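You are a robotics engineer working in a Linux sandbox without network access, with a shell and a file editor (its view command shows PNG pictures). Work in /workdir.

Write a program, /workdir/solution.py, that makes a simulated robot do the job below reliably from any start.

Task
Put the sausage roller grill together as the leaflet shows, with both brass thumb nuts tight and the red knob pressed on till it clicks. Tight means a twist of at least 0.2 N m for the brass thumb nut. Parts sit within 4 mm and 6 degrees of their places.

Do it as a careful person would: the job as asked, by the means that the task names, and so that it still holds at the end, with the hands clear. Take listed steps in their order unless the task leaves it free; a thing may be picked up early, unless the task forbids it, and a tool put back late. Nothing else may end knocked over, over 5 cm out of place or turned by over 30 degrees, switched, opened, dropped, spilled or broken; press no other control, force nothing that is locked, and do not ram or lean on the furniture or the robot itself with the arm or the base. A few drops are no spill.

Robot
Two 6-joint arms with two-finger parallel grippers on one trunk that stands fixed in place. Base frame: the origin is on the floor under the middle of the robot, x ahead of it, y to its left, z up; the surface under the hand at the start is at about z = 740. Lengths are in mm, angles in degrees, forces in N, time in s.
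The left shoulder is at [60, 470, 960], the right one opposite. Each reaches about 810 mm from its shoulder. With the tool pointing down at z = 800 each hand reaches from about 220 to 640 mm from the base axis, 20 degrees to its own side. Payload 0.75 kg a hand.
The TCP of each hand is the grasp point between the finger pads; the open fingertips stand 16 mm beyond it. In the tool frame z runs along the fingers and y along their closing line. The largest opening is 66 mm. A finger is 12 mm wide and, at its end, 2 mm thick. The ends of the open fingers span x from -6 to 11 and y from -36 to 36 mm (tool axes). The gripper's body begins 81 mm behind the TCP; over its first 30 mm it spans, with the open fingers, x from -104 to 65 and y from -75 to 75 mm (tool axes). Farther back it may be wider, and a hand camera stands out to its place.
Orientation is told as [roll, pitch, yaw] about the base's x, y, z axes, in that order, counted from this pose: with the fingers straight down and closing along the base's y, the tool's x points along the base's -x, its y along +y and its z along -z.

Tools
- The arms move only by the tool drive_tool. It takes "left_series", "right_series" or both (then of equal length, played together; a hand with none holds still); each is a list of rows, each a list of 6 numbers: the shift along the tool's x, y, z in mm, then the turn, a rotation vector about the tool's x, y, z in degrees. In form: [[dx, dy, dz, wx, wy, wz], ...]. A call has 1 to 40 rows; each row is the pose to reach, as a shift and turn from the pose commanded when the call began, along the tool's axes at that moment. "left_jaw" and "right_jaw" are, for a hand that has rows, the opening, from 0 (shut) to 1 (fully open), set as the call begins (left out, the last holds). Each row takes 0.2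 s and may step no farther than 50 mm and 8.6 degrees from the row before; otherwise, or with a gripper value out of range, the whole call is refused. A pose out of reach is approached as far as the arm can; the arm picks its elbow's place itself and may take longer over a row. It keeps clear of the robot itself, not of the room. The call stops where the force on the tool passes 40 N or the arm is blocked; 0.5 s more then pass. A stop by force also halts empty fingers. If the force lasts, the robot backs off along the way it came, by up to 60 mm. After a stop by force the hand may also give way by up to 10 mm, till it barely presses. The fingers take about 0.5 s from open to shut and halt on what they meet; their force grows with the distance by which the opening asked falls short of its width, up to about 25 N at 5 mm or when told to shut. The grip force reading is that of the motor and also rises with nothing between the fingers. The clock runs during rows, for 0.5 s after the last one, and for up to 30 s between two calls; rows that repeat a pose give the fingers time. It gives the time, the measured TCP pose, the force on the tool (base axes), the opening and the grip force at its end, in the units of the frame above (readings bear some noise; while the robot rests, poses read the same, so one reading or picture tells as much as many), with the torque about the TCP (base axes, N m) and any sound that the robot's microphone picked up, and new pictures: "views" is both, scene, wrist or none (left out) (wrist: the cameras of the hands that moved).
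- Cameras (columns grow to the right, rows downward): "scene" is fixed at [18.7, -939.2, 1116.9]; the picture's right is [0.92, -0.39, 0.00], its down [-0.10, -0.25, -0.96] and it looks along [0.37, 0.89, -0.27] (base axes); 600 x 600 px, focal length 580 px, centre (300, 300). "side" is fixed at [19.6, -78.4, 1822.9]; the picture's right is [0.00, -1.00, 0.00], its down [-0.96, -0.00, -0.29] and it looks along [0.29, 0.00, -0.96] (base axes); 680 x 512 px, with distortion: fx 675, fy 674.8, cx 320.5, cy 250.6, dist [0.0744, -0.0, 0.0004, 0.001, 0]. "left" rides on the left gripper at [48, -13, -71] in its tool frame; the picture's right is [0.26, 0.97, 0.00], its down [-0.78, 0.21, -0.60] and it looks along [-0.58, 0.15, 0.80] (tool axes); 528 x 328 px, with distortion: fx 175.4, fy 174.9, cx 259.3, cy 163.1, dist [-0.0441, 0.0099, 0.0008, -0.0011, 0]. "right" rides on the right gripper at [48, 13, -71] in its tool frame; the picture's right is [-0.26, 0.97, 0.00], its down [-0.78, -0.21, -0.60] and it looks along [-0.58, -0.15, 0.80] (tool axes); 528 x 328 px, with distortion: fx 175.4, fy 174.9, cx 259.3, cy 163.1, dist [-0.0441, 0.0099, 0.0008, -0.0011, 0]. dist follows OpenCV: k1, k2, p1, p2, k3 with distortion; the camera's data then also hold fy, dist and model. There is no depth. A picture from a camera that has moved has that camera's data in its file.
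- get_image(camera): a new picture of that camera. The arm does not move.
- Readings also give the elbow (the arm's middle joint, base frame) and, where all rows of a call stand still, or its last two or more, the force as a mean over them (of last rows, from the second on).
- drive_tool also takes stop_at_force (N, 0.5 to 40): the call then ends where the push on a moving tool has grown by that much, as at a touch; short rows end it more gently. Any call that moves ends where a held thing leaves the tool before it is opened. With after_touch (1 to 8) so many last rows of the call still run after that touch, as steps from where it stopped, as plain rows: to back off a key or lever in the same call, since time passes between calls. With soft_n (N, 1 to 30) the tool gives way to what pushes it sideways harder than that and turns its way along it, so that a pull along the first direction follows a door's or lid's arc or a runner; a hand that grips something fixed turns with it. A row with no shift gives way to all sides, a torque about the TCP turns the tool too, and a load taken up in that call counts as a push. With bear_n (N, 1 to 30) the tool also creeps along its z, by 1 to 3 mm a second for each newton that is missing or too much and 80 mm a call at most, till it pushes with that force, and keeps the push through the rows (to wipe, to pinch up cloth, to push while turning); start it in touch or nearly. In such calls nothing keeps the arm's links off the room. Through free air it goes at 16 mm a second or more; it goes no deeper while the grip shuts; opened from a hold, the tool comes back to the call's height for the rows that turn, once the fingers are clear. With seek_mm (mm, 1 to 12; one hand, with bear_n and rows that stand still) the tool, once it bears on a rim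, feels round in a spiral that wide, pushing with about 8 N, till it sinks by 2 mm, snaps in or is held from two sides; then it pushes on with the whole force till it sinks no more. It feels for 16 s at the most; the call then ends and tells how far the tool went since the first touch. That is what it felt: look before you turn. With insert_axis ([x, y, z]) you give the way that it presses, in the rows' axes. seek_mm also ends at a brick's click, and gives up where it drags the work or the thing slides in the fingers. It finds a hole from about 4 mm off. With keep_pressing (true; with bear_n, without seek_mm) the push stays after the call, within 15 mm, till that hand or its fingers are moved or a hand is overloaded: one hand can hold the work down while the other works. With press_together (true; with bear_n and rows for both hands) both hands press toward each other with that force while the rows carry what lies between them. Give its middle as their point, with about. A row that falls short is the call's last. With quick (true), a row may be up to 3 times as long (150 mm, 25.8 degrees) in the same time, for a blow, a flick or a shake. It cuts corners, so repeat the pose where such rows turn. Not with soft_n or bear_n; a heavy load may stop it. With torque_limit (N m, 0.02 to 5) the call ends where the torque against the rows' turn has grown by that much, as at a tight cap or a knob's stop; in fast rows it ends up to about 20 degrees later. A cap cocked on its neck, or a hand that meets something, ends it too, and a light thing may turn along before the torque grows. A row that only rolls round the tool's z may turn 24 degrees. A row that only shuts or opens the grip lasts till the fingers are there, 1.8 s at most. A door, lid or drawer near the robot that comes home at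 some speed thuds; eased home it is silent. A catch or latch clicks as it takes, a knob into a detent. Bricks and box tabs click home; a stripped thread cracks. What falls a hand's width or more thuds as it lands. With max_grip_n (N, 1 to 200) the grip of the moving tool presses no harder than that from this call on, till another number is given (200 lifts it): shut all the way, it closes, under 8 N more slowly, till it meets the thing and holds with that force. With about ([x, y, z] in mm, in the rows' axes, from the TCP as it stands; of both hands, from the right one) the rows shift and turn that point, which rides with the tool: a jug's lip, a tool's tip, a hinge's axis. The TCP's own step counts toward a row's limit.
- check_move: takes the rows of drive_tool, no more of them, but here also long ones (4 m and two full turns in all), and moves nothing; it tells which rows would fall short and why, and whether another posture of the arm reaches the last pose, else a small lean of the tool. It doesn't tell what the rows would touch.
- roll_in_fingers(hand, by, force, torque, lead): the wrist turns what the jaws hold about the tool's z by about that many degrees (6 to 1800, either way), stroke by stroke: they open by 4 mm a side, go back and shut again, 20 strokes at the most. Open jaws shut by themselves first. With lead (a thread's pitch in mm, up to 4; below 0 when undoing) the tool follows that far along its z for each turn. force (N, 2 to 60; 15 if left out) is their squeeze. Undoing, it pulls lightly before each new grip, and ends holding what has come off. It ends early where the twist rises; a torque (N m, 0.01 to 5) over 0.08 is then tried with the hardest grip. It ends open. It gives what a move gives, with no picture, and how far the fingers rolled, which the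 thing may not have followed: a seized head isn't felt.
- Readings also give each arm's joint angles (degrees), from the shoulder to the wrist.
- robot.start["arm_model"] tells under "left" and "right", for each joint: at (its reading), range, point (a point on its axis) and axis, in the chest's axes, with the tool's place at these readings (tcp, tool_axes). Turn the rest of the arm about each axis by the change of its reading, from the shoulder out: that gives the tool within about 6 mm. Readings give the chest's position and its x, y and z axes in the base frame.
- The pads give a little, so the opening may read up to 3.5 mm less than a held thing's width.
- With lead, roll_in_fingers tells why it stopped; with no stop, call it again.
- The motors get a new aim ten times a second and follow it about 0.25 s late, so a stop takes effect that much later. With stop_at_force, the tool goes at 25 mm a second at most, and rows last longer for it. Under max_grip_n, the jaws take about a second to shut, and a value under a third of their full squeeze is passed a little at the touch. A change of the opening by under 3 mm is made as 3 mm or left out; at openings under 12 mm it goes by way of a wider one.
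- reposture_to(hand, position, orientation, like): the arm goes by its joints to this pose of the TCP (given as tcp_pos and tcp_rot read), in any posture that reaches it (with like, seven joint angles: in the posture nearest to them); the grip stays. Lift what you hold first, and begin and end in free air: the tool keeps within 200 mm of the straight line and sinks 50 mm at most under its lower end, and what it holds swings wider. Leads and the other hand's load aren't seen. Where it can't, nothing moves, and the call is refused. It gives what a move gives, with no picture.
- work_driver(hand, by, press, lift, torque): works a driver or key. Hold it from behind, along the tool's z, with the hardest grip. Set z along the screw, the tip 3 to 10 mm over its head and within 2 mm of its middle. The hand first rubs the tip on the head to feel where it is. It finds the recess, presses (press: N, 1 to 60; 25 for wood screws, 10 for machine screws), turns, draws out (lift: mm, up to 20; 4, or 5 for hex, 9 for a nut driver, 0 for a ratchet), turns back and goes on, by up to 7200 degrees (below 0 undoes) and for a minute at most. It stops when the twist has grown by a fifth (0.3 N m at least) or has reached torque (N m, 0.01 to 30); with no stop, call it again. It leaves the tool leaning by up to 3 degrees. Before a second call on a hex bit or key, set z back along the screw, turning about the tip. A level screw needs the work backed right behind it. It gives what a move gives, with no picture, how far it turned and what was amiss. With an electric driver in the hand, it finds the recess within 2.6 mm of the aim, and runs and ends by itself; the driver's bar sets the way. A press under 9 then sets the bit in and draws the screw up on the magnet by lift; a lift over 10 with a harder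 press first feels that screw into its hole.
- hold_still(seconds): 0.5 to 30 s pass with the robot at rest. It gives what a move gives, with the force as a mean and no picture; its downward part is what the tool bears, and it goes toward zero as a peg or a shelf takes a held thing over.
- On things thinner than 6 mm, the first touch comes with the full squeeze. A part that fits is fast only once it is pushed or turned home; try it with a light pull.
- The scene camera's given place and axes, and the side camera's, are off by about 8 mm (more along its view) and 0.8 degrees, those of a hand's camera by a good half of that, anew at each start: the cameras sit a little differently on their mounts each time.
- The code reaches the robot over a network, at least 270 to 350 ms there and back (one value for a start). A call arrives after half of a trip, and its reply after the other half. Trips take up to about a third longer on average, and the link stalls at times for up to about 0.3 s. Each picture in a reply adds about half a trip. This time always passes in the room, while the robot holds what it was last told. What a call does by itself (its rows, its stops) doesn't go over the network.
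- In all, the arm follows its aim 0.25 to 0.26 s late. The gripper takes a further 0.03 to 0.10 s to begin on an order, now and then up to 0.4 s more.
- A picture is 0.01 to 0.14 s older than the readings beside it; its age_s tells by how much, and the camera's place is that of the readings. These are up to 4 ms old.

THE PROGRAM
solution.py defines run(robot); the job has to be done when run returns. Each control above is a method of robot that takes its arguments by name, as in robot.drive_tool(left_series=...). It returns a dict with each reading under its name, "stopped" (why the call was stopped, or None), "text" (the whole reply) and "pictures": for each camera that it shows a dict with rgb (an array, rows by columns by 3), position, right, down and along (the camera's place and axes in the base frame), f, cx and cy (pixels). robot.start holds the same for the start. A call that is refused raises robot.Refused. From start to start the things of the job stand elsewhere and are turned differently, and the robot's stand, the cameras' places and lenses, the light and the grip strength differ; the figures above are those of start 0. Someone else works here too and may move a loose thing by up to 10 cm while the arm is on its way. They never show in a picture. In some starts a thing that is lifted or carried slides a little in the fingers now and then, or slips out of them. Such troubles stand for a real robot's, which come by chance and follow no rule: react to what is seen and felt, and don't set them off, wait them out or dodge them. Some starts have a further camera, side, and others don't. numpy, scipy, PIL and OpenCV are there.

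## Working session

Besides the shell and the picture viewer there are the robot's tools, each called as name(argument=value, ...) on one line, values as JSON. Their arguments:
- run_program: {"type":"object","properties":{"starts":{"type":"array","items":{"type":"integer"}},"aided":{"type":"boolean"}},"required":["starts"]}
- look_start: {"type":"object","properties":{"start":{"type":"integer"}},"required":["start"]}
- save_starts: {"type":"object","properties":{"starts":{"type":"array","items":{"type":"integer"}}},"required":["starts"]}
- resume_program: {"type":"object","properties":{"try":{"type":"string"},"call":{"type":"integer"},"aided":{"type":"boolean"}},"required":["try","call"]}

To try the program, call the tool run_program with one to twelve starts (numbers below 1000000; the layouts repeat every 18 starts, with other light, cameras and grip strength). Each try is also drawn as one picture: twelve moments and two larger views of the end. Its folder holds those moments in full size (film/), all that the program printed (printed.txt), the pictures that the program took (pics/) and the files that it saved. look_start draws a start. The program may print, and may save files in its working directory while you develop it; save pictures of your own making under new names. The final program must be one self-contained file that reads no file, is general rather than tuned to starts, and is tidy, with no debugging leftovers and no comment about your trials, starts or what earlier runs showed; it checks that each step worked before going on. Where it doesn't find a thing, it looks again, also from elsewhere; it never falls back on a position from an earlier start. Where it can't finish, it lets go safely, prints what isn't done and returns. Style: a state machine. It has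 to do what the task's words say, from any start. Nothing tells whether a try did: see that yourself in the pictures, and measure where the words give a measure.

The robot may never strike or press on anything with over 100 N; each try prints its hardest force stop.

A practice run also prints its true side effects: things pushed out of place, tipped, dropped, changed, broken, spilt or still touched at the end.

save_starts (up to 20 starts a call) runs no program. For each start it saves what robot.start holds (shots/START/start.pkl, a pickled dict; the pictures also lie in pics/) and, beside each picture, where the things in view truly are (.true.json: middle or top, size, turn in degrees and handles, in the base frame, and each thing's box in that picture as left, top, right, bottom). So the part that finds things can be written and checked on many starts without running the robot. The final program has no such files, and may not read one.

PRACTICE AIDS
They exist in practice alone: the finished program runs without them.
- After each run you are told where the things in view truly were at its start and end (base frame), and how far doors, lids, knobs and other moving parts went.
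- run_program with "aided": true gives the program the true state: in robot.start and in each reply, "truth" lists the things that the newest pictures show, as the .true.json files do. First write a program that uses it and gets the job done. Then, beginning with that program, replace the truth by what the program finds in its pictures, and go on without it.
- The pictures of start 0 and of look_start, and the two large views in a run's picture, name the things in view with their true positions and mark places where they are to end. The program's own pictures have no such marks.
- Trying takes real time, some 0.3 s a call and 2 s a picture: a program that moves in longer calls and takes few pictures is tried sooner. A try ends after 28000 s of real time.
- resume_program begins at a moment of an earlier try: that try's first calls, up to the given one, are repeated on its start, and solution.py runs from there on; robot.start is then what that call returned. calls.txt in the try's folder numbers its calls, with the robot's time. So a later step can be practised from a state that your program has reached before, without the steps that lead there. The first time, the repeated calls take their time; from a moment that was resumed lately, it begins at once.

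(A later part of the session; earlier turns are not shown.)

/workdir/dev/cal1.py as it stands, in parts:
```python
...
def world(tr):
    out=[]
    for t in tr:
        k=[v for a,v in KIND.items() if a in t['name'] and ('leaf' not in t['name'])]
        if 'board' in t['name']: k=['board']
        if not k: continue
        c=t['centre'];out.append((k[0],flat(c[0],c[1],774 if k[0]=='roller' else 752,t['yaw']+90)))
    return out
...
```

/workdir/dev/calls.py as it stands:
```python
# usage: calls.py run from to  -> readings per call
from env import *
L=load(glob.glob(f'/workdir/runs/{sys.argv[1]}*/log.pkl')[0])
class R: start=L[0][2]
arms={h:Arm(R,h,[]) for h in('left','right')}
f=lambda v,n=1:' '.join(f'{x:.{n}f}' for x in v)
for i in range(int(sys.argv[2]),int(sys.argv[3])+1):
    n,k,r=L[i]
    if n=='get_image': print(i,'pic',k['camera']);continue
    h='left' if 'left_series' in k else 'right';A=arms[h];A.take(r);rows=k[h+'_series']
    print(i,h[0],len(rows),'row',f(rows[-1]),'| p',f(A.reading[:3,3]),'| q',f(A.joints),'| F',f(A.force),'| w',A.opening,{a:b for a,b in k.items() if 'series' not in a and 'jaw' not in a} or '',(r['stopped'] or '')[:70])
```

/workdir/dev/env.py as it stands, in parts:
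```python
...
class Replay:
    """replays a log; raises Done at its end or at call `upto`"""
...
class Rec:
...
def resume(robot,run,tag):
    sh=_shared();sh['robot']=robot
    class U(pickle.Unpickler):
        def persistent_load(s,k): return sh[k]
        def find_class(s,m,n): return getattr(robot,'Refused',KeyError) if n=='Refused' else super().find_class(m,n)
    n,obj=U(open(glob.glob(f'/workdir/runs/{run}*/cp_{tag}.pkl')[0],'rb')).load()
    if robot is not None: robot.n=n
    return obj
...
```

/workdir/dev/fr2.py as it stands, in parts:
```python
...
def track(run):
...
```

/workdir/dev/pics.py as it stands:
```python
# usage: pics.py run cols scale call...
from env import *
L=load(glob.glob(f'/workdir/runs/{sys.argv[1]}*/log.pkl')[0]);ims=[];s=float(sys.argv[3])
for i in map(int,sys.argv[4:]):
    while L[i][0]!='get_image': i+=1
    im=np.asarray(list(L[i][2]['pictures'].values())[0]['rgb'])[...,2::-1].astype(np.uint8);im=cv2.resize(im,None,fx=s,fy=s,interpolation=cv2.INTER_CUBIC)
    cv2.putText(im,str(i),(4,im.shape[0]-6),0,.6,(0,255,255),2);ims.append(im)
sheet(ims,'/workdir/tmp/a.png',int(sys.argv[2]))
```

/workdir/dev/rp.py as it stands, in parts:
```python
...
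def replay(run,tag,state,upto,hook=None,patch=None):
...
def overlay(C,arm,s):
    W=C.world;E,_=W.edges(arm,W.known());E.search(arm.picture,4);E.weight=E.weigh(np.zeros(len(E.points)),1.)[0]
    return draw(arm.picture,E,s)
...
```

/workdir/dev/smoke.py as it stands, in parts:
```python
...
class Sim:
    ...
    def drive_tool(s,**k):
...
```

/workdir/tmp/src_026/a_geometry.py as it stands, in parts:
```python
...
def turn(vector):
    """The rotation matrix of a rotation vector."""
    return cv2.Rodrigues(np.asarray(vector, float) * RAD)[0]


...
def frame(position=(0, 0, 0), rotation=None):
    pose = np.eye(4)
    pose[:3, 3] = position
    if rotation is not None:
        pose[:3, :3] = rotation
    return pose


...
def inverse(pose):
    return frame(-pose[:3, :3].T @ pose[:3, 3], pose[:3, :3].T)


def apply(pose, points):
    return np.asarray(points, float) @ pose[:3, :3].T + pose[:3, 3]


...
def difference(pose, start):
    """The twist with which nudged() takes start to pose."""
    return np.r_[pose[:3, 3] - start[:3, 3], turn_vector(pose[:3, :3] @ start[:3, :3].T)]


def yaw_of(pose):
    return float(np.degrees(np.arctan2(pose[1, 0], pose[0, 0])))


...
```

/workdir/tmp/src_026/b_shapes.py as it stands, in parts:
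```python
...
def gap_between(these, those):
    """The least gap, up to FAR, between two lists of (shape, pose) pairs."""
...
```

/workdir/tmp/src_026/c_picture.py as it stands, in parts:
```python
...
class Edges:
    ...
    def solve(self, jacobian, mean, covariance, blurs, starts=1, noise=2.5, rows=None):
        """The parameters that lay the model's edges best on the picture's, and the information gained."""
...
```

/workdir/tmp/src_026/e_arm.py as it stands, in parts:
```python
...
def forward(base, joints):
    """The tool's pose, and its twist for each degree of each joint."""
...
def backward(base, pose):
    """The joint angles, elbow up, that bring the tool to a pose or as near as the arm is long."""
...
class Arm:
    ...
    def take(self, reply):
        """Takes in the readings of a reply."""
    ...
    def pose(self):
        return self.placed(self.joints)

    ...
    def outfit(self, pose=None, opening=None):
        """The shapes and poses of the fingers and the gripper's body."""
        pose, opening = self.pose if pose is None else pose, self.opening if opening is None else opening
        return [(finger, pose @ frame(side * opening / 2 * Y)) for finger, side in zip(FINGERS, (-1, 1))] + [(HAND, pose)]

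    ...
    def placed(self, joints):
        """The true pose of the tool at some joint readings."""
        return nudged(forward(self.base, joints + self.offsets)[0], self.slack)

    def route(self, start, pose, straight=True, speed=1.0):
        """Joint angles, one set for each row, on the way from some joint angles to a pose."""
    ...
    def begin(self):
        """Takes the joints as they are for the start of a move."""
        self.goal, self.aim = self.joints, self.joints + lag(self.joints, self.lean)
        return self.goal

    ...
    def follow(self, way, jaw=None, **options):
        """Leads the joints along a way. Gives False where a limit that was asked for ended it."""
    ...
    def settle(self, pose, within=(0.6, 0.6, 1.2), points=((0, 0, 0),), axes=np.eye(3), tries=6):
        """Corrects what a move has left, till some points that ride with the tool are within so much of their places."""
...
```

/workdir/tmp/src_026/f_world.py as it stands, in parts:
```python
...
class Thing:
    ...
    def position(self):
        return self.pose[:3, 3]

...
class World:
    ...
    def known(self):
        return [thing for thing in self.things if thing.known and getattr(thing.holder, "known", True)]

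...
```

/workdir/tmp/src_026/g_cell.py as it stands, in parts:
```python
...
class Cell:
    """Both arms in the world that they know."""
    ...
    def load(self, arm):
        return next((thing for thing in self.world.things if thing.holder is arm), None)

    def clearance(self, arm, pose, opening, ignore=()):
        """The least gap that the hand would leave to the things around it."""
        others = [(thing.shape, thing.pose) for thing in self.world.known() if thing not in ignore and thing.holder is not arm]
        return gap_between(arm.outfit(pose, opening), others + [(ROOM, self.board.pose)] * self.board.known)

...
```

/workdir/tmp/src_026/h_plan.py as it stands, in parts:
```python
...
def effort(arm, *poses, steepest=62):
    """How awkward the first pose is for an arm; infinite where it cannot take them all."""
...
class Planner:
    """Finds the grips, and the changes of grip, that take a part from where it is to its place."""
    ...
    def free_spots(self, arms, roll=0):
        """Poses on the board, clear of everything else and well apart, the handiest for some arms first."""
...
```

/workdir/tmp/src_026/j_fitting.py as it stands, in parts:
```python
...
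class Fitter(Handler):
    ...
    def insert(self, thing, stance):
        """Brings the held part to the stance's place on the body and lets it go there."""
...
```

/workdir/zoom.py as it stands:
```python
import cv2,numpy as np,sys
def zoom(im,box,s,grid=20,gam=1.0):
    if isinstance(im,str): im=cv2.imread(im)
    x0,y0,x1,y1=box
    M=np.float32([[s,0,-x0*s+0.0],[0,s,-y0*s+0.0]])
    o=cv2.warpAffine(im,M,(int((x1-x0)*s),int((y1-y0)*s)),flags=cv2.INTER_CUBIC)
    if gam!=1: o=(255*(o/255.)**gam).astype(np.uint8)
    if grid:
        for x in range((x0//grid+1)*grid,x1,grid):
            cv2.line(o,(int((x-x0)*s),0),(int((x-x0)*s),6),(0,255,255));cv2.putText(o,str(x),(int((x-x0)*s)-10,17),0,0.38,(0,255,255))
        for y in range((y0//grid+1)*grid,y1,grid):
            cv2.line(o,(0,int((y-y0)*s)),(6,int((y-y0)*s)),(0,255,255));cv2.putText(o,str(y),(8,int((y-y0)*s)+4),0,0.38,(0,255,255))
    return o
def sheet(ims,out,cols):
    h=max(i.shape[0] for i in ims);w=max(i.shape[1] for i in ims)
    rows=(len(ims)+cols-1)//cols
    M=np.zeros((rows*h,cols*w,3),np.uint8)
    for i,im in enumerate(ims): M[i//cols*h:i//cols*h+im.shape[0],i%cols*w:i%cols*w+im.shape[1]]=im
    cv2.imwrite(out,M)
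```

```bash
cd /workdir/dev; export OMP_NUM_THREADS=1 OPENBLAS_NUM_THREADS=1; cat > t22.py <<'E'
from fr2 import *
D=[]
for s in (47,20,64,25,34,63):
    T=track('026_start%d'%s)
    last={}
    for o in T:
        p=last.get(o['h']);last[o['h']]=o
        if o['n']==2 and not set(o['k'])-{o['h']+'_series'} and p is not None:
            # command step from the measured pose: use local jacobian
            row=np.array(o['k'][o['h']+'_series'][-1]);c0=o['q0']+lag(o['q0'],0)
            base=np.eye(4);c1=backward(base,forward(base,c0)[0]@frame(row[:3],turn(row[3:])))
            D.append((s,o['h']=='left',*o['q0'],*(c1-c0),*(o['q']-o['q0'])))
D=np.array(D);pickle.dump(D,open('../tmp/settle.pkl','wb'));print(len(D))
q,dc,dq=D[:,2:8],D[:,8:14],D[:,14:20]
for j in (0,1,2,4):
    print('joint',j)
    edges={0:[0,.1,.3,.5,.8,3],1:[0,.1,.3,.6,1.2,1.6,2,3],2:[0,.1,.3,.6,.8,1.1,1.5,3],4:[0,.1,.3,.6,3]}[j]
    for a,b in zip(edges,edges[1:]):
      out=''
      for sg in (1,-1):
        m=(sg*dc[:,j]>=a)&(sg*dc[:,j]<b)
        if m.sum()>2: l=(dc[m,j]-dq[m,j])*sg;out+=f'  | n {m.sum():3d} dc {dc[m,j].mean():5.2f} lost {l.mean():5.2f} sd {l.std():.2f}'
      print('  ',a,b,out)
for s in (47,20,64,25,34,63):
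  for h in (0,1):
    m=(D[:,0]==s)&(D[:,1]==h)&(abs(dc[:,2])>.69)
    if m.sum()>3: print(s,h,m.sum(),((dc[m,2]-dq[m,2])*np.sign(dc[m,2])).mean().round(2),((dc[m,2]-dq[m,2])*np.sign(dc[m,2])).std().round(2),q[m,2].mean().round())
E
python t22.py
```

```text
983
joint 0
   0 0.1   | n 124 dc  0.03 lost -0.01 sd 0.07  | n 161 dc -0.03 lost  0.00 sd 0.07
   0.1 0.3   | n  34 dc  0.17 lost  0.00 sd 0.10  | n  60 dc -0.18 lost  0.07 sd 0.17
   0.3 0.5   | n 207 dc  0.42 lost  0.29 sd 0.43  | n 177 dc -0.42 lost  0.28 sd 0.10
   0.5 0.8   | n  99 dc  0.57 lost  0.20 sd 0.15  | n  84 dc -0.59 lost  0.21 sd 0.20
   0.8 3   | n  31 dc  1.19 lost  0.15 sd 0.34  | n   7 dc -1.49 lost  0.18 sd 0.25
joint 1
   0 0.1   | n 147 dc  0.04 lost -0.08 sd 0.16  | n 107 dc -0.03 lost  0.02 sd 0.14
   0.1 0.3   | n 107 dc  0.19 lost -0.05 sd 0.18  | n 114 dc -0.18 lost -0.03 sd 0.21
   0.3 0.6   | n  41 dc  0.38 lost -0.05 sd 0.22  | n  42 dc -0.41 lost  0.06 sd 0.21
   0.6 1.2   | n  17 dc  0.83 lost  0.13 sd 0.35  | n  11 dc -0.80 lost  0.15 sd 0.18
   1.2 1.6   | n  18 dc  1.47 lost  1.05 sd 0.65  | n  36 dc -1.50 lost  1.36 sd 0.29
   1.6 2   | n  82 dc  1.77 lost  1.58 sd 0.38  | n 197 dc -1.78 lost  1.71 sd 0.19
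   2 3   | n  14 dc  2.22 lost  1.42 sd 0.66  | n  38 dc -2.25 lost  1.66 sd 0.60
joint 2
   0 0.1   | n  95 dc  0.04 lost -0.05 sd 0.26  | n  63 dc -0.03 lost -0.17 sd 0.30
   0.1 0.3   | n 104 dc  0.20 lost -0.09 sd 0.33  | n  70 dc -0.20 lost -0.24 sd 0.34
   0.3 0.6   | n  54 dc  0.44 lost  0.03 sd 0.37  | n  42 dc -0.41 lost -0.07 sd 0.34
   0.6 0.8   | n  89 dc  0.74 lost  0.54 sd 0.37  | n  64 dc -0.74 lost  0.48 sd 0.40
   0.8 1.1   | n 152 dc  0.93 lost  0.53 sd 0.46  | n 113 dc -0.92 lost  0.48 sd 0.46
   1.1 1.5   | n  48 dc  1.27 lost  0.61 sd 0.46  | n  31 dc -1.26 lost  0.44 sd 0.50
   1.5 3   | n  21 dc  2.00 lost  0.48 sd 0.41  | n  21 dc -1.97 lost  0.27 sd 0.59
joint 4
   0 0.1   | n 358 dc  0.01 lost -0.03 sd 0.28  | n 306 dc -0.01 lost -0.03 sd 0.33
   0.1 0.3   | n  26 dc  0.22 lost -0.12 sd 0.27  | n  41 dc -0.21 lost  0.03 sd 0.33
   0.3 0.6   | n  37 dc  0.43 lost -0.04 sd 0.35  | n  66 dc -0.45 lost  0.25 sd 0.33
   0.6 3   | n  53 dc  1.16 lost  0.09 sd 0.48  | n  68 dc -0.97 lost  0.16 sd 0.37
47 0 94 0.47 0.44 -39.0
47 1 17 0.32 0.25 -31.0
20 0 52 0.58 0.32 -28.0
20 1 35 0.38 0.52 -42.0
64 0 149 0.58 0.49 -46.0
64 1 10 0.45 0.38 -46.0
25 0 24 0.56 0.35 -33.0
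25 1 33 0.53 0.47 -44.0
34 0 66 0.54 0.42 -40.0
63 0 8 0.23 0.7 -52.0
63 1 38 0.52 0.52 -29.0
```

```bash
cd /workdir; cat > solution.py <<'E'
import sys;sys.path.insert(0,'/workdir/dev')
from env import *
def run(robot):
    robot=Rec(robot);C=Cell(robot);A=C.right;rng=np.random.default_rng(1);D=[]
    def go(qs):
        rows,_=A.rows(qs);r=robot.drive_tool(right_series=rows);A.take(r)
    def q(): return np.array(A.reply['right_joint angles'])[[0,1,3,4,5,6]]
    for name,q0 in enumerate((np.array([25,50,-50,10,78,20.]),np.array([20,42,-30,18,70,20.]),np.array([20,25,0,5,65,20.]))):
        A.follow(A.route(A.begin(),A.placed(q0-[0,3,3,0,0,0]),False));A.follow(A.route(A.begin(),A.placed(q0),False,0.2))
        for mode,dith in enumerate(((0,0),(1.5,0),(1.5,-1.5,1.5,0))):
            lean=np.ones(6)
            for n in range(36):
                want=rng.uniform(.15,.5,6)*rng.choice((-1,1),6)*[.6,.7,1,0,0,0]
                flip=(np.sign(want)*lean<0);lean=np.sign(want)
                dc=want+flip*lean*[.3,1.55,.45,0,0,0];a=q();p=A.reading;aim=A.aim+dc
                rows=[aim+np.array([0,0,0,0,0,d]) for d in dith];rows[0]=rows[0]-dc*.3
                go(rows);D.append((name,mode,*want,*flip,*dc,*(q()-a),*difference(A.reading,p),*(forward(A.shoulder,A.joints)[1]@want)))
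    pickle.dump(np.array(D),open('D.pkl','wb'))
E
```

```text
(no output)
```

run_program(starts=[34])

```text
start 34: the program ran to its end; ended at 464 s after 330 calls; force stops 0; side effects: none; picture: runs/029_start34/film.png
truly, at the start (base frame, mm): roller grill body middle [534.0, -161.0, 818.0], turned -93.0 degrees; grease pan middle [548.0, -395.0, 762.0], turned -90.0 degrees; steel roller middle [395.0, 115.0, 774.0], turned -90.0 degrees; steel roller middle [453.0, 115.0, 774.0], turned -90.0 degrees; steel roller middle [511.0, 115.0, 774.0], turned -90.0 degrees; steel roller middle [569.0, 115.0, 774.0], turned -90.0 degrees; steel roller middle [627.0, 115.0, 774.0], turned -90.0 degrees; black keeper bar middle [550.0, -512.0, 757.0], turned -90.0 degrees; black keeper bar middle [550.0, -562.0, 757.0], turned -90.0 degrees; brass thumb nut middle [341.0, -169.0, 752.0], turned -151.0 degrees; brass thumb nut middle [376.0, -427.0, 760.0], turned -146.0 degrees; red heat knob middle [365.0, -501.0, 763.0], turned 44.0 degrees; blue prep board middle [510.0, -160.0, 746.0], turned -90.0 degrees; roller cradle middle [510.0, 115.0, 764.0], turned -90.0 degrees
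truly, at the end (base frame, mm): roller grill body middle [534.0, -161.0, 818.0], turned -93.0 degrees; grease pan middle [548.0, -395.0, 762.0], turned -90.0 degrees; steel roller middle [395.0, 115.0, 774.0], turned -90.0 degrees; steel roller middle [453.0, 115.0, 774.0], turned -90.0 degrees; steel roller middle [511.0, 115.0, 774.0], turned -90.0 degrees; steel roller middle [569.0, 115.0, 774.0], turned -90.0 degrees; steel roller middle [627.0, 115.0, 774.0], turned -90.0 degrees; black keeper bar middle [550.0, -512.0, 757.0], turned -90.0 degrees; black keeper bar middle [550.0, -562.0, 757.0], turned -90.0 degrees; brass thumb nut middle [341.0, -169.0, 752.0], turned -151.0 degrees; brass thumb nut middle [376.0, -427.0, 760.0], turned -146.0 degrees; red heat knob middle [365.0, -501.0, 763.0], turned 44.0 degrees; blue prep board middle [510.0, -160.0, 746.0], turned -90.0 degrees; roller cradle middle [510.0, 115.0, 764.0], turned -90.0 degrees; roller grill leaflet middle [817.0, -166.0, 873.0], turned -86.0 degrees
```

```bash
cd /workdir/dev; cat > t23.py <<'E'
import pickle,numpy as np,glob,sys
np.set_printoptions(precision=2,suppress=True)
D=pickle.load(open(sorted(glob.glob('/workdir/runs/*/D.pkl'))[-1],'rb'))
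for n in range(3):
  for m in range(3):
    d=D[(D[:,0]==n)&(D[:,1]==m)][1:];want,flip,dc,dq,dp,wp=d[:,2:8],d[:,8:14]>0,d[:,14:20],d[:,20:26],d[:,26:32],d[:,32:38]
    out=f'{n} {m} '
    for j in range(3):
        l=(dc[:,j]-dq[:,j])*np.sign(dc[:,j]);f=flip[:,j]
        out+=f'| J{j} same {l[~f].mean():5.2f}±{l[~f].std():.2f} flip {l[f].mean():5.2f}±{l[f].std():.2f} '
    print(out,'| wrist',dq[:,3:].std(0),'pos',(dp-wp)[:,:3].std(0))
E
python t23.py
```

```text
0 0 | J0 same  0.02±0.07 flip  0.25±0.12 | J1 same  0.03±0.12 flip  1.75±0.11 | J2 same -0.02±0.20 flip  0.44±0.43  | wrist [0.08 0.34 0.12] pos [0.84 0.72 1.53]
0 1 | J0 same  0.03±0.10 flip  0.27±0.10 | J1 same -0.03±0.15 flip  1.66±0.08 | J2 same  0.04±0.22 flip  0.43±0.27  | wrist [0.09 0.23 0.22] pos [0.56 0.66 1.41]
0 2 | J0 same -0.00±0.04 flip  0.19±0.05 | J1 same -0.02±0.17 flip  1.51±0.16 | J2 same -0.02±0.21 flip  0.41±0.29  | wrist [0.1  0.17 0.18] pos [0.49 0.76 1.73]
1 0 | J0 same -0.00±0.06 flip  0.33±0.11 | J1 same -0.01±0.12 flip  1.77±0.10 | J2 same -0.03±0.18 flip  0.64±0.25  | wrist [0.06 0.23 0.11] pos [0.97 0.87 1.58]
1 1 | J0 same  0.02±0.09 flip  0.31±0.08 | J1 same  0.01±0.09 flip  1.70±0.10 | J2 same  0.02±0.18 flip  0.68±0.13  | wrist [0.1  0.15 0.22] pos [0.74 0.84 1.47]
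1 2 | J0 same  0.02±0.08 flip  0.22±0.08 | J1 same -0.00±0.11 flip  1.44±0.37 | J2 same -0.01±0.11 flip  0.50±0.15  | wrist [0.11 0.16 0.22] pos [0.54 0.55 2.53]
2 0 | J0 same -0.00±0.10 flip  0.33±0.09 | J1 same -0.00±0.16 flip  1.52±0.13 | J2 same  0.04±0.18 flip  0.70±0.10  | wrist [0.09 0.15 0.17] pos [1.11 0.63 1.66]
2 1 | J0 same  0.02±0.12 flip  0.34±0.11 | J1 same -0.02±0.10 flip  1.38±0.11 | J2 same  0.01±0.12 flip  0.69±0.09  | wrist [0.1  0.1  0.24] pos [1.07 0.69 1.62]
2 2 | J0 same  0.00±0.08 flip  0.20±0.11 | J1 same -0.02±0.11 flip  1.22±0.13 | J2 same  0.00±0.11 flip  0.56±0.14  | wrist [0.1  0.1  0.26] pos [0.78 0.71 1.96]
```

```bash
cd /workdir/dev; export OMP_NUM_THREADS=1 OPENBLAS_NUM_THREADS=1; sed -n '/choose bar 1/,/call 345/p' ../runs/026_start63/log.txt | grep -v "track bar" | cut -c1-150 | head -90
```

```text
== choose bar 1 376.0 call 208
checkpoint bar1 call 208
== fetch bar 1 376.0 call 208
plan [('r', 20, [27.0, 0.0, 17.0]), ('r', 20, [27.0, 0.0, 17.0])]
  gripped bar 14.9 [-0.1  0.2 -0.4 -0.1  0.2  0.2]
== fit bar 1 392.7 call 217
  steer [[-0.1, -0.5, 0.7], [-0.1, -0.8, -0.3]] 0.75/231
  lowered [[-0.2, -0.6, -9.6], [-0.2, 0.4, -10.0]] [2.6 4.  3.1]
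  steer [[-0.0, 0.3, 1.5], [-0.0, 0.7, 0.3]] 0.74/224
  lowered [[-0.7, -0.0, -7.2], [-0.7, -0.2, -8.3]] [-8.2 -8.3 -0.5]
  down [[-0.3, 0.1, 3.4], [-0.3, 1.5, 3.6]] [-12.5 -12.    3.7]
  down [[-0.5, 0.6, 2.9], [-0.5, 0.9, 1.8]] [2.3 6.2 1.3]
  released True [[0.1, 0.4, 0.0], [0.1, 0.6, 0.0]]
checkpoint bar1in call 237
== fasten bar 1 431.7 call 237
== check bar 1 431.7 call 237
  checked [0.1 0.5 0. ]
== choose bar 2 431.7 call 237
checkpoint bar2 call 237
== fetch bar 2 431.7 call 237
plan [('r', 20, [47.0, 0.0, 17.0]), ('r', 20, [47.0, 0.0, 17.0]), ('l', 30, [29.0, 0.0, 16.0]), ('l', 30, [29.0, 0.0, 16.0])]
  gripped bar 14.9 [-0.7 -0.4  0.5 -0.1  0.1 -0.2]
  gripped bar 14.9 [ 0.3 -0.1  0.5  0.   0.2  0.1]
== fit bar 2 480.9 call 260
      ODD body 0.13/99
      ODD bar 0.13/103
      track body 0 0.14/98 None [0. 0. 0. 0. 0. 0.]
      track body 1 0.28/106 10.0 [ -6.7  12.    0.1  -0.   -0.  -11.1]
      ODD body 0.22/120
      track body 0 0.23/119 30.7 [-0.1  0.1  0.  -0.   0.  -0.1]
      track body 1 0.21/120 27.4 [-0.2  0.2  0.  -0.   0.  -0.1]
  steer [[0.0, -0.9, -2.2], [0.0, -2.0, 0.4]] 0.23/119
      ODD body 0.22/124
      track body 0 0.21/124 27.1 [-0.  -0.1 -0.1  0.1 -0.  -0. ]
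      track body 1 0.30/147 34.8 [-0.1 -0.6 -0.3  0.1  0.  -0. ]
  steer [[1.0, 0.4, -0.6], [1.0, 0.2, 0.5]] 0.21/124
      ODD body 0.18/123
  lowered [[1.4, 2.5, -14.0], [2.2, 0.2, 2.3]] [-1.2  2.1  4.2]
      ODD body 0.26/126
  lowered [[0.8, -0.5, -23.1], [2.7, -2.8, 3.1]] [ 5.6 -4.3  9. ]
      ODD board 0.20/94
      ODD body 0.22/118
      track body 0 0.22/122 26.3 [-0.2  0.1  0.  -0.1  0.1 -0. ]
      track body 1 0.21/122 25.1 [-0.4  0.3  0.1 -0.1  0.1 -0.1]
  steer [[-1.7, -0.8, 0.8], [-1.7, -1.6, -1.5]] 0.22/122
      ODD board 0.28/110
      ODD body 0.20/124
      track body 0 0.22/123 21.5 [-0.  -0.3 -0.1  0.1  0.  -0. ]
      track body 1 0.26/130 24.1 [ 0.1 -0.7 -0.3  0.   0.   0.1]
  steer [[0.3, 0.0, 2.3], [0.3, 0.7, 1.1]] 0.22/123
      ODD board 0.30/94
      ODD body 0.28/134
  lowered [[1.9, 0.2, -2.1], [1.9, -0.5, -1.6]] [ 1.4 -0.2  6.9]
      ODD board 0.25/96
      ODD body 0.29/112
  lowered [[0.0, -5.0, -18.8], [1.2, -2.3, 1.3]] [0.2 0.4 8.3]
      track body 0 0.31/124 36.9 [ 0.1  0.   0.   0.1 -0.  -0. ]
      track body 1 0.36/133 41.1 [ 0.1 -0.1 -0.1  0.1  0.  -0.3]
  steer [[-1.6, -0.5, 1.7], [-1.6, -0.0, -1.8]] 0.31/124
      ODD body 0.21/108
      track body 0 0.31/112 38.7 [-0.   0.1 -0.2  0.  -0.  -0. ]
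      track body 1 0.34/121 40.5 [-0.1  0.2 -0.2  0.1  0.  -0.1]
  steer [[-1.0, -0.1, 0.0], [-1.0, -0.8, 0.3]] 0.31/112
      ODD body 0.25/105
      track body 0 0.23/106 27.9 [ 0.2 -0.   0.2  0.   0.  -0. ]
      track body 1 0.23/103 27.0 [ 0.3 -0.2  0.1  0.   0.  -0.2]
  steer [[-0.5, 0.9, -0.8], [-0.5, 0.7, -1.4]] 0.23/106
      ODD body 0.31/118
  lowered [[2.0, -0.5, -2.4], [2.0, 0.2, -2.7]] [ 0.9 -0.5  6. ]
      ODD body 0.27/107
  lowered [[3.1, -0.1, -20.9], [4.5, 1.7, 1.9]] [-1.5  1.5  8.1]
      ODD body 0.26/86
      track body 0 0.27/80 37.4 [ 0.1  0.2  0.1 -0.1  0.   0. ]
      track body 1 0.29/81 39.1 [ 0.2  0.4  0.2 -0.  -0.   0.1]
  steer [[1.0, -1.2, 1.3], [1.0, -0.7, 2.1]] 0.27/80
      ODD body 0.25/89
      track body 0 0.26/86 32.4 [ 0.1  0.2  0.  -0.   0.   0. ]
      track body 1 0.25/81 32.3 [ 0.1  0.4  0.1 -0.   0.   0. ]
  steer [[0.4, -0.6, -1.0], [0.4, -0.7, 0.4]] 0.26/86
      ODD body 0.27/84
  lowered [[2.3, -1.8, -5.1], [2.4, -2.0, 1.0]] [0.4 0.2 5. ]
      ODD body 0.28/88
  lowered [[2.6, -5.2, -24.5], [5.2, -1.7, 6.0]] [ 1.7 -0.6  7.9]
      track body 0 0.39/77 34.2 [-0.1 -0.1 -0.1 -0.   0.   0. ]
      track body 1 0.39/82 36.3 [-0.1 -0.4 -0.2  0.  -0.   0.3]
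  steer [[0.4, 0.5, 0.2], [0.4, 0.5, -0.5]] 0.39/77
  lowered [[-3.7, -0.7, -8.6], [-3.2, -1.3, 4.3]] [1.2 0.9 4.8]
  lowered [[-2.5, 0.9, -20.7], [-0.5, -0.2, 6.1]] [0.7 0.6 8.4]
      ODD body 0.30/46
      track body 0 0.37/52 33.8 [ 0.1  0.   0.   0.   0.1 -0. ]
```

```bash
cd /workdir/dev; export OMP_NUM_THREADS=1 OPENBLAS_NUM_THREADS=1; python calls.py 026_start63 234 262 | cut -c1-150; python pics.py 026_start63 3 1.1 237 239 243 248 256 260; ls ../runs/026_start63/film
```

```text
234 r 8 row 2.8 1.6 -8.3 0.8 0.7 -0.7 | p 496.2 -57.6 878.0 | q 49.1 59.6 -50.1 -18.5 70.1 -126.1 | F 2.3 6.2 1.3 | w 14.9  
235 r 3 row 0.0 0.0 0.0 0.0 0.0 0.0 | p 498.3 -58.3 878.0 | q 48.9 59.6 -50.1 -18.6 69.8 -127.1 | F 8.2 9.1 0.4 | w 22.9  
236 r 3 row 2.2 -2.4 -49.0 0.5 0.2 0.2 | p 483.2 -55.8 913.3 | q 50.3 56.1 -50.3 -18.5 74.0 -126.9 | F 0.6 2.1 -4.7 | w 22.9  
237 pic right
238 r 16 row -47.4 353.1 125.9 -0.1 -1.4 -0.6 | p 489.0 -411.0 815.2 | q 10.2 31.4 15.5 -12.7 23.7 -160.0 | F 1.2 0.0 3.1 | w 29.0  
239 pic right
240 r 3 row 2.1 -7.1 33.8 0.7 0.4 -0.5 | p 497.1 -401.5 779.5 | q 10.8 37.9 13.5 -12.6 19.5 -160.1 | F -6.0 -0.9 3.2 | w 29.0  
241 pic right
242 r 3 row 2.1 3.9 12.4 -0.4 0.3 0.3 | p 504.3 -404.9 769.3 | q 10.3 40.1 12.2 -14.4 18.3 -158.2 | F -5.0 -1.3 3.6 | w 29.0  
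243 r 4 row 0.0 0.0 0.0 0.0 0.0 0.0 | p 506.6 -404.6 769.0 | q 10.3 40.4 11.9 -14.7 17.9 -157.8 | F -5.2 -0.1 1.6 | w 14.9  
244 r 3 row 17.8 1.1 -36.8 -0.1 1.2 -0.0 | p 505.0 -406.5 796.8 | q 10.1 36.1 12.0 -12.0 22.3 -161.0 | F 0.0 0.4 -6.3 | w 14.9  
245 pic right
246 l 16 row -157.5 -233.7 6.5 25.4 22.7 -92.7 | p 408.9 164.4 1023.0 | q -30.4 24.1 -16.5 -27.1 73.7 -102.9 | F -6.4 4.3 -1.1 | w 39.0  
247 r 36 row -1.0 -224.2 -161.4 17.7 16.7 -150.6 | p 445.1 -182.5 949.7 | q 35.1 26.6 -8.5 4.8 55.0 56.4 | F -6.8 -4.4 -2.5 | w 14.9  
248 r 12 row 81.4 50.0 -1.4 3.6 7.3 77.4 | p 388.9 -105.7 958.3 | q 44.5 28.5 -12.9 9.9 58.6 140.3 | F -7.0 -5.9 -1.5 | w 14.9  
249 r 3 row 65.0 -11.5 20.0 -0.3 0.6 0.3 | p 388.8 -35.7 958.7 | q 50.4 38.1 -28.0 7.6 62.5 148.1 | F -6.2 -8.3 -2.4 | w 14.9  
250 pic right
251 l 5 row 79.6 -11.0 77.4 -0.0 -0.1 0.5 | p 404.5 56.2 998.2 | q -41.9 36.6 -30.6 -24.7 69.4 -114.4 | F 1.5 -0.9 2.9 | w 39.0  
252 pic left
253 l 3 row 1.7 0.5 33.7 0.2 0.9 -0.2 | p 402.2 37.3 969.8 | q -43.6 39.3 -29.4 -25.5 64.4 -114.0 | F 1.4 -0.8 2.6 | w 39.0  
254 pic left
255 l 3 row -1.7 1.5 14.1 -0.2 0.4 -0.3 | p 400.4 32.6 957.2 | q -43.9 40.2 -28.2 -26.6 62.4 -113.3 | F 1.3 -1.0 3.1 | w 39.0  
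256 l 4 row 0.0 0.0 0.0 0.0 0.0 0.0 | p 400.6 32.6 955.4 | q -43.9 40.4 -28.2 -26.5 62.4 -113.2 | F -3.6 4.0 1.0 | w 14.9  
257 r 3 row 0.0 0.0 0.0 0.0 0.0 0.0 | p 390.2 -34.6 959.1 | q 50.4 38.4 -28.6 7.4 62.7 148.2 | F -3.9 -5.3 -1.9 | w 31.8  
258 r 6 row -88.8 21.9 -115.2 -0.4 0.0 0.1 | p 388.6 -156.9 1034.1 | q 39.4 18.9 -14.0 10.3 69.4 137.8 | F 7.2 5.8 2.3 | w 31.8  
259 pic left
260 r 19 row -251.1 -6.5 -89.4 23.6 -13.0 -113.4 | p 332.6 -417.2 1043.0 | q 13.4 -4.1 8.5 -3.4 85.6 -0.5 | F 7.3 2.1 2.7 | w 31.8  
261 l 36 row -81.3 -63.6 -14.4 47.0 13.9 -123.3 | p 475.9 97.4 923.7 | q -47.9 41.6 -25.2 20.8 55.7 87.3 | F 1.7 -2.3 -0.7 | w 15.0  
262 l 7 row 11.8 2.3 6.7 0.6 6.2 37.8 | p 488.9 99.8 929.6 | q -48.7 41.7 -24.4 28.9 53.6 119.4 | F 0.7 -1.6 2.9 | w 15.0  
00_0s.png
01_25s.png
02_51s.png
03_90s.png
04_115s.png
05_152s.png
06_198s.png
07_255s.png
08_323s.png
09_459s.png
10_572s.png
11_687s.png
```

View /workdir/tmp/a.png

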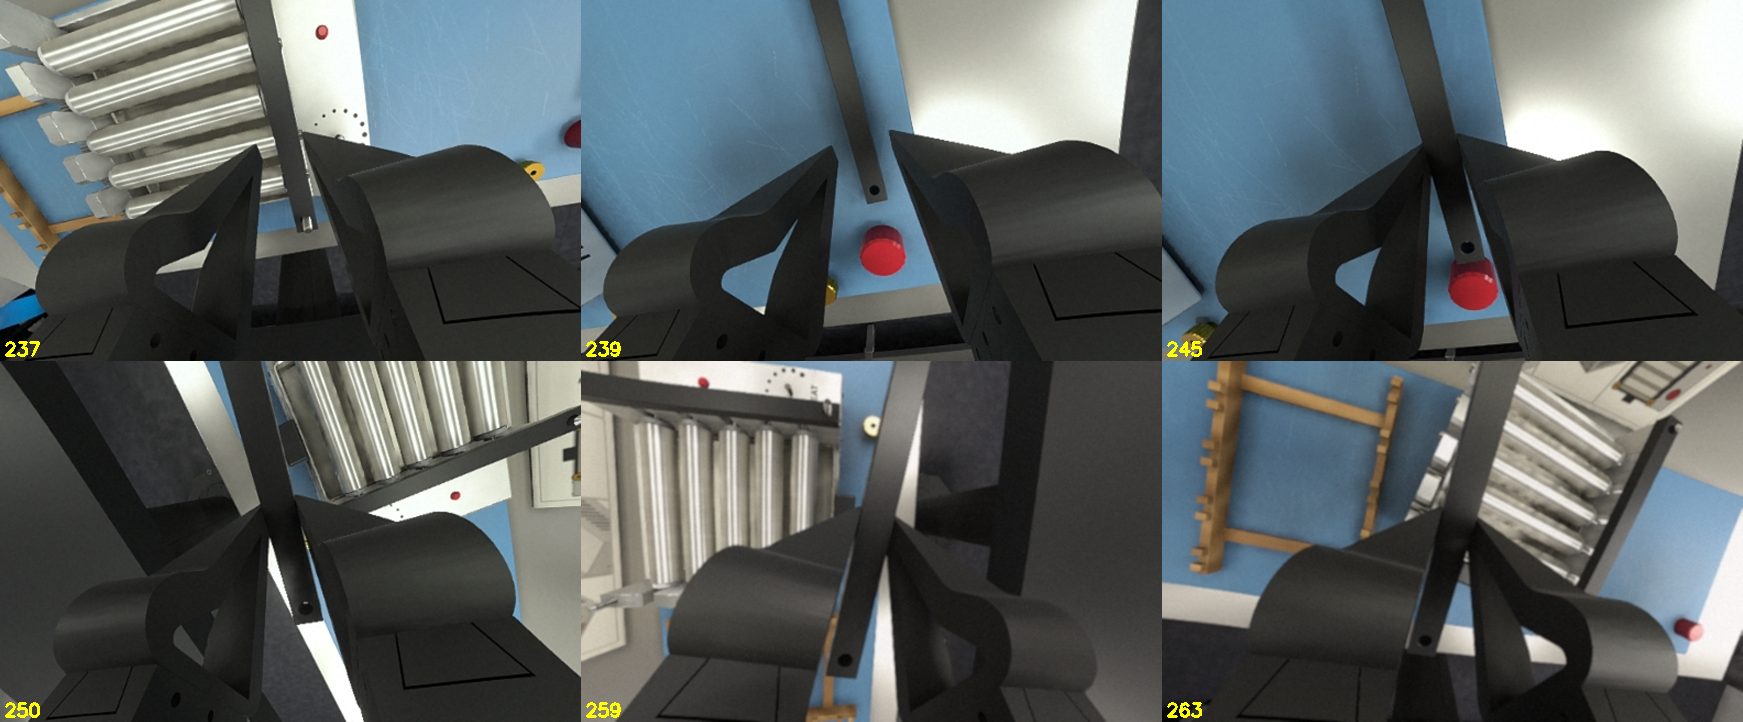

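```bash
cd /workdir/dev; export OMP_NUM_THREADS=1 OPENBLAS_NUM_THREADS=1; cat > t24.py <<'E'
from rp import *
env.log=lambda *a:None
of=Arm.follow;CELL=[None]
def follow(s,way,*a,**k):
    C=CELL[0]
    if C and len(way)>8:
        load=C.load(s);oth=[(t.shape,t.pose) for t in C.world.known() if t is not load and t.kind!='board']
        g=[(min(gap_between(s.outfit(s.placed(q)),oth),30),gap_between([(load.shape,s.placed(q)@load.local)],oth) if load else 30,apply(s.placed(q)@load.local,load.shape.skin)[:,2].min() if load else 999) for q in way[2:-2]]
        g=np.array(g)
        if g[:,:2].min()<12: print(s.robot.i+1,s.name,len(way),load and load.kind,g.min(0).round(),g[:,:2].min(1).argmin())
    return of(s,way,*a,**k)
Arm.follow=follow
def patch(A): CELL[0]=A
replay('026_start63','bar2','fetch',264,None,patch)
E
python t24.py
```

```text
261 left 43 bar [ 21.  -5. 820.] 19
264 left 11 bar [ 30.   6. 889.] 6
end 265 drive_tool
```

```bash
cd /workdir/dev; export OMP_NUM_THREADS=1 OPENBLAS_NUM_THREADS=1; cat > t25.py <<'E'
from env import *
R=Replay('026_start63');A=resume(R,'026_start63','trouble343');arm=A.left;t=A.load(arm)
print(t.local.round(2),arm.pose.round(2))
for x in A.world.known(): print(x.kind,x.position.round(),round(yaw_of(x.pose)))
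P=Planner(A,t)
for spot in itertools.islice(P.free_spots([arm]),14):
    out=[]
    for sym in SYMMETRIES['bar']:
        tool=spot@sym@inverse(t.local);out.append((arm.solve(tool).round().tolist(),round(effort(arm,tool),1),round(A.clearance(arm,tool,23,[t]),1)))
    print(spot[:3,3].round(),round(yaw_of(spot)),out)
E
python t25.py
```

```text
[[-0.3   0.04  0.95  9.26]
 [ 0.    1.   -0.04  0.47]
 [-0.95 -0.01 -0.3  29.89]
 [ 0.    0.    0.    1.  ]] [[  0.46  -0.2    0.87 505.35]
 [ -0.14  -0.98  -0.15 117.98]
 [  0.88  -0.05  -0.48 898.29]
 [  0.     0.     0.     1.  ]]
board [513. -16. 751.] 0
cradle [515. 259. 752.] 0
body [515.  -5. 753.] -12
pan [520.  28. 798.] -12
bar [535. 112. 892.] 169
bar [505. -56. 861.] 168
knob [ 408. -412.  752.] 0
nut [ 375. -348.  752.] 0
nut [ 379. -109.  752.] 177
roller [490.  33. 836.] 168
roller [522.  26. 836.] 168
roller [555.  20. 836.] -12
roller [587.  13. 836.] 168
roller [457.  40. 836.] 168
[515. 374. 750.] 0 [([-8.0, 96.0, -77.0, -11.0, 142.0, -10.0], inf, np.float64(-50.0)), ([-22.0, 61.0, 33.0, 160.0, 75.0, 1.0], inf, np.float64(-50.0))]
[479. 374. 750.] 0 [([-9.0, 97.0, -77.0, -11.0, 142.0, -10.0], inf, np.float64(-50.0)), ([-26.0, 62.0, 39.0, 157.0, 81.0, -2.0], inf, np.float64(-50.0))]
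[539. 404. 750.] 0 [([-6.0, 96.0, -77.0, -7.0, 143.0, -5.0], inf, np.float64(-50.0)), ([-14.0, 61.0, 30.0, 168.0, 73.0, 3.0], inf, np.float64(-50.0))]
[563. 374. 750.] 0 [([-8.0, 96.0, -77.0, -10.0, 143.0, -9.0], inf, np.float64(-50.0)), ([-19.0, 61.0, 24.0, 163.0, 67.0, 5.0], inf, np.float64(-50.0))]
[369.  45. 751.] 90 [([-34.0, 64.0, 8.0, -115.0, 63.0, -14.0], inf, np.float64(-50.0)), ([-65.0, 96.0, -77.0, 38.0, 136.0, 39.0], inf, np.float64(-50.0))]
[ 464. -166.  751.] 0 [([-46.0, 93.0, -77.0, -53.0, 124.0, -53.0], inf, np.float64(-50.0)), ([-75.0, 97.0, -77.0, 80.0, 69.0, 78.0], inf, np.float64(-50.0))]
[657. -32. 750.] 90 [([-25.0, 97.0, -77.0, -78.0, 61.0, -74.0], inf, np.float64(-50.0)), ([-51.0, 93.0, -77.0, 53.0, 129.0, 55.0], inf, np.float64(-50.0))]
[ 500. -181.  751.] 0 [([-45.0, 93.0, -77.0, -53.0, 125.0, -52.0], inf, np.float64(-50.0)), ([-72.0, 96.0, -77.0, 80.0, 67.0, 79.0], inf, np.float64(-50.0))]
[645. -77. 751.] 90 [([-29.0, 97.0, -77.0, -79.0, 57.0, -75.0], inf, np.float64(-50.0)), ([-53.0, 93.0, -77.0, 51.0, 130.0, 53.0], inf, np.float64(-50.0))]
[ 464. -211.  751.] 0 [([-48.0, 93.0, -77.0, -55.0, 122.0, -54.0], inf, np.float64(-50.0)), ([-76.0, 96.0, -77.0, 79.0, 71.0, 79.0], inf, np.float64(-50.0))]
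[ 416. -241.  751.] 90 [([-54.0, 98.0, -77.0, -87.0, 34.0, -76.0], inf, np.float64(-50.0)), ([-70.0, 92.0, -77.0, 34.0, 141.0, 36.0], inf, np.float64(-50.0))]
[ 536. -181.  751.] 0 [([-43.0, 93.0, -77.0, -52.0, 126.0, -52.0], inf, np.float64(-50.0)), ([-69.0, 96.0, -77.0, 81.0, 65.0, 80.0], inf, np.float64(-50.0))]
[ 452. -241.  751.] 90 [([-52.0, 97.0, -77.0, -86.0, 36.0, -77.0], inf, np.float64(-50.0)), ([-68.0, 92.0, -77.0, 37.0, 140.0, 39.0], inf, np.float64(-50.0))]
[ 500. -226.  751.] 0 [([-47.0, 93.0, -77.0, -54.0, 123.0, -54.0], inf, np.float64(-50.0)), ([-73.0, 95.0, -77.0, 79.0, 68.0, 80.0], inf, np.float64(-50.0))]
```

View /workdir/runs/026_start63/film/11_687s.png

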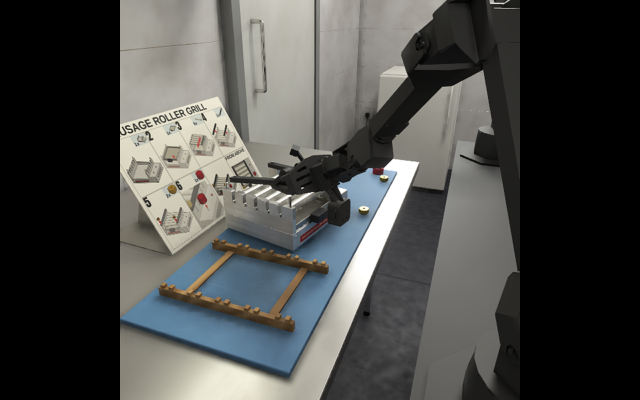

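```bash
cd /workdir/dev; export OMP_NUM_THREADS=1 OPENBLAS_NUM_THREADS=1; sed -n '/choose the knob/,$p' ../runs/026_start47/log.txt | grep -v "track\|ODD" | cut -c1-170 | head -60; python calls.py 026_start47 690 697 | cut -c1-170
```

```text
== choose the knob 1291.7 call 635
checkpoint theknob call 635
== fetch the knob 1291.7 call 635
plan [('r', 18, [6.0, 0.0, 31.0]), ('r', 18, [6.0, 0.0, 31.0])]
  gripped knob 33.8 [ 0.   0.1 -1.1 -0.   0.  -0.1]
== fit the knob 1306.8 call 643
  steer [[1.4, 1.5, 1.0]] 0.73/126
  steer [[1.5, -0.2, 1.5]] 0.73/128
  steer [[2.7, 0.8, -1.4]] 0.74/126
  lowered [[3.8, -0.8, -1.4]] [-6.1  0.8  8.5]
  lowered [[3.8, -3.4, -1.3]] [-6.2 -0.2 10.7]
  steer [[2.9, 2.5, -1.9]] 0.73/127
  steer [[3.0, 2.0, -0.9]] 0.74/124
  steer [[2.8, 1.0, -0.5]] 0.74/122
  lowered [[4.0, -3.1, 0.4]] [-1.9 13.6  9. ]
  lowered [[4.3, -5.2, -1.1]] [-7.7  7.8  7.9]
  steer [[3.1, 2.0, -1.1]] 0.77/128
  steer [[1.8, 0.5, 2.5]] 0.76/122
  steer [[1.6, 0.1, 2.8]] 0.77/122
stopped: stopped in row 14 (right hand): the arm was blocked (hand on something outside); the commanded pose is now the measured one
TROUBLE in fit: stopped in row 14 (right hand): the arm was blocked (hand on something outside); the commanded pose is now the measured one
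checkpoint trouble696 call 696
== recover the knob 1389.8 call 696
== fetch the knob 1417.2 call 709
plan [('r', 18, [6.0, 0.0, 31.0]), ('r', 18, [6.0, 0.0, 31.0])]
  gripped knob 34.0 [-0.3  0.5 -1.   0.2 -0.2 -0.1]
== fit the knob 1434.0 call 717
  steer [[3.8, 2.7, -2.1]] 0.75/129
  steer [[2.8, -0.2, 1.4]] 0.76/122
  steer [[3.5, 2.8, 0.1]] 0.76/127
  lowered [[4.1, -0.3, 0.9]] [-4.8  5.   7.3]
  lowered [[4.9, -2.7, -1.4]] [-10.4   0.5  11.2]
  steer [[3.7, 2.6, -2.6]] 0.73/128
  steer [[3.9, 1.9, -1.4]] 0.77/125
  steer [[-28.0, -10.0, 5.0]] 0.71/97
  lowered [[-22.1, -13.7, 7.0]] [14.8 -0.7 11.3]
  lowered [[-20.1, -14.9, 6.6]] [19.  -3.4 18.8]
stopped: stopped in row 3 (right hand): the arm was blocked (hand on something outside); the commanded pose is now the measured one
TROUBLE in fit: stopped in row 3 (right hand): the arm was blocked (hand on something outside); the commanded pose is now the measured one
checkpoint trouble756 call 756
== recover the knob 1499.4 call 756
== fetch the knob 1525.2 call 768
plan [('r', 15, [-2.0, 0.0, 32.0]), ('r', 15, [-2.0, 0.0, 32.0])]
  gripped knob 33.8 [ 0.1  0.4  0.   0.   0.3 -0.3]
== fit the knob 1543.1 call 776
  steer [[-1.4, -4.8, 8.5]] 0.73/89
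  steer [[1.3, -2.9, 7.3]] 0.57/88
  steer [[0.7, 0.4, -4.0]] 0.53/79
  lowered [[-1.0, 1.3, -6.3]] [-3.4 -3.1 -2.6]
  released True [[0.0, 0.3, -6.3]]
checkpoint theknobin call 796
== fasten the knob 1571.6 call 796
poke right 23.99999999999999 [-2.85 -0.   40.74]
HEARD ['snap']
  pressed [ 3.8  4.2 -1.   1.7 -1.7  0. ] [-8.2 -7.  26.2] ['snap']
== check the knob 1587.2 call 805
  checked [0.1 0.3 1. ]
== choose [] 1587.2 call 805
== withdraw [] 1587.2 call 805
== report [] 1593.0 call 807
690 r 2 row 2.3 3.0 -0.2 -0.0 0.1 0.3 | p 537.3 -60.2 862.1 | q 44.1 64.5 -56.7 -11.8 66.4 -148.3 | F -0.7 18.0 -3.3 | w 33.8  
691 pic right
692 r 2 row -4.1 2.6 5.9 -0.4 -0.3 -1.1 | p 537.7 -60.2 862.6 | q 44.0 64.1 -55.8 -11.8 65.5 -148.2 | F 2.8 23.5 1.0 | w 33.8  
693 r 2 row -9.8 2.3 19.4 -1.1 -1.6 -1.4 | p 538.0 -60.0 862.8 | q 44.1 63.9 -55.4 -12.2 64.9 -148.3 | F -7.2 16.2 11.1 | w 33.8  
694 r 2 row 1.6 0.0 -0.2 0.1 -0.2 -0.5 | p 537.8 -60.1 862.5 | q 44.1 64.1 -55.7 -12.2 65.4 -148.7 | F -12.7 11.3 7.4 | w 33.8  
695 pic right
696 r 24 row -7.5 2.7 15.4 -0.4 -0.7 -0.4 | p 537.7 -58.0 860.6 | q 44.3 64.1 -55.3 -12.4 64.4 -150.2 | F -2.3 -1.4 0.6 | w 34.0  stopped in row 14 (right hand): the arm 
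697 l 3 row 0.0 0.0 0.0 0.0 0.0 0.0 | p 331.3 419.1 1042.5 | q -12.6 -6.1 10.4 2.8 83.1 2.9 | F 1.6 -0.3 1.4 | w 31.8  
```

```bash
cd /workdir/dev; export OMP_NUM_THREADS=1 OPENBLAS_NUM_THREADS=1; cat > t26.py <<'E'
from rp import *
env.log=lambda *a:None
ims=[]
def hook(C,arm,i):
    if i in want:
        ims.append(overlay(C,arm,1.6));t=C.thing
        print(i,'tool in body',(inverse(C.body.pose)@arm.pose)[:3].round(2).tolist(),'w',arm.opening)
        for nm,part in zip(('f0','f1','hand'),arm.outfit()):
            print('   ',nm,[(o.kind,round(gap_between([part],[(o.shape,o.pose)]),1)) for o in C.world.known() if o is not t and gap_between([part],[(o.shape,o.pose)])<12])
want=[646,650,654,658,662,691,695,655,656,657]
replay('026_start47','theknob','fetch',697,hook)
sheet(ims[-4:],'/workdir/tmp/a.png',2)
E
python t26.py | cut -c1-200; ls ../runs/026_start47/film
```

```text
646 tool in body [[-0.16, -0.99, -0.06, -41.13], [-0.93, 0.17, -0.32, -90.99], [0.32, 0.0, -0.95, 130.61]] w 33.8
    f0 []
    f1 []
    hand []
655 tool in body [[-0.15, -0.99, -0.06, -42.63], [-0.93, 0.16, -0.33, -89.16], [0.33, 0.01, -0.94, 110.0]] w 33.8
    f0 [('bar', np.float64(11.1))]
    f1 [('bar', np.float64(6.1)), ('nut', np.float64(7.6))]
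    hand []
691 tool in body [[-0.18, -0.98, -0.05, -42.92], [-0.92, 0.19, -0.33, -87.47], [0.34, -0.02, -0.94, 110.72]] w 33.8
    f0 [('bar', np.float64(10.3))]
    f1 [('body', np.float64(11.3)), ('bar', np.float64(5.6)), ('nut', np.float64(7.6))]
    hand []
695 tool in body [[-0.17, -0.98, -0.05, -42.98], [-0.92, 0.18, -0.34, -87.53], [0.35, -0.01, -0.94, 111.04]] w 33.8
    f0 [('bar', np.float64(10.3))]
    f1 [('body', np.float64(11.6)), ('bar', np.float64(5.9)), ('nut', np.float64(7.5))]
    hand []
Trouble in fit: stopped in row 14 (right hand): the arm was blocked (hand on something outside); the commanded pose is now the measured one
end 698 drive_tool
00_0s.png
01_43s.png
02_108s.png
03_165s.png
04_246s.png
05_382s.png
06_540s.png
07_828s.png
08_969s.png
09_1144s.png
10_1414s.png
11_1593s.png
```

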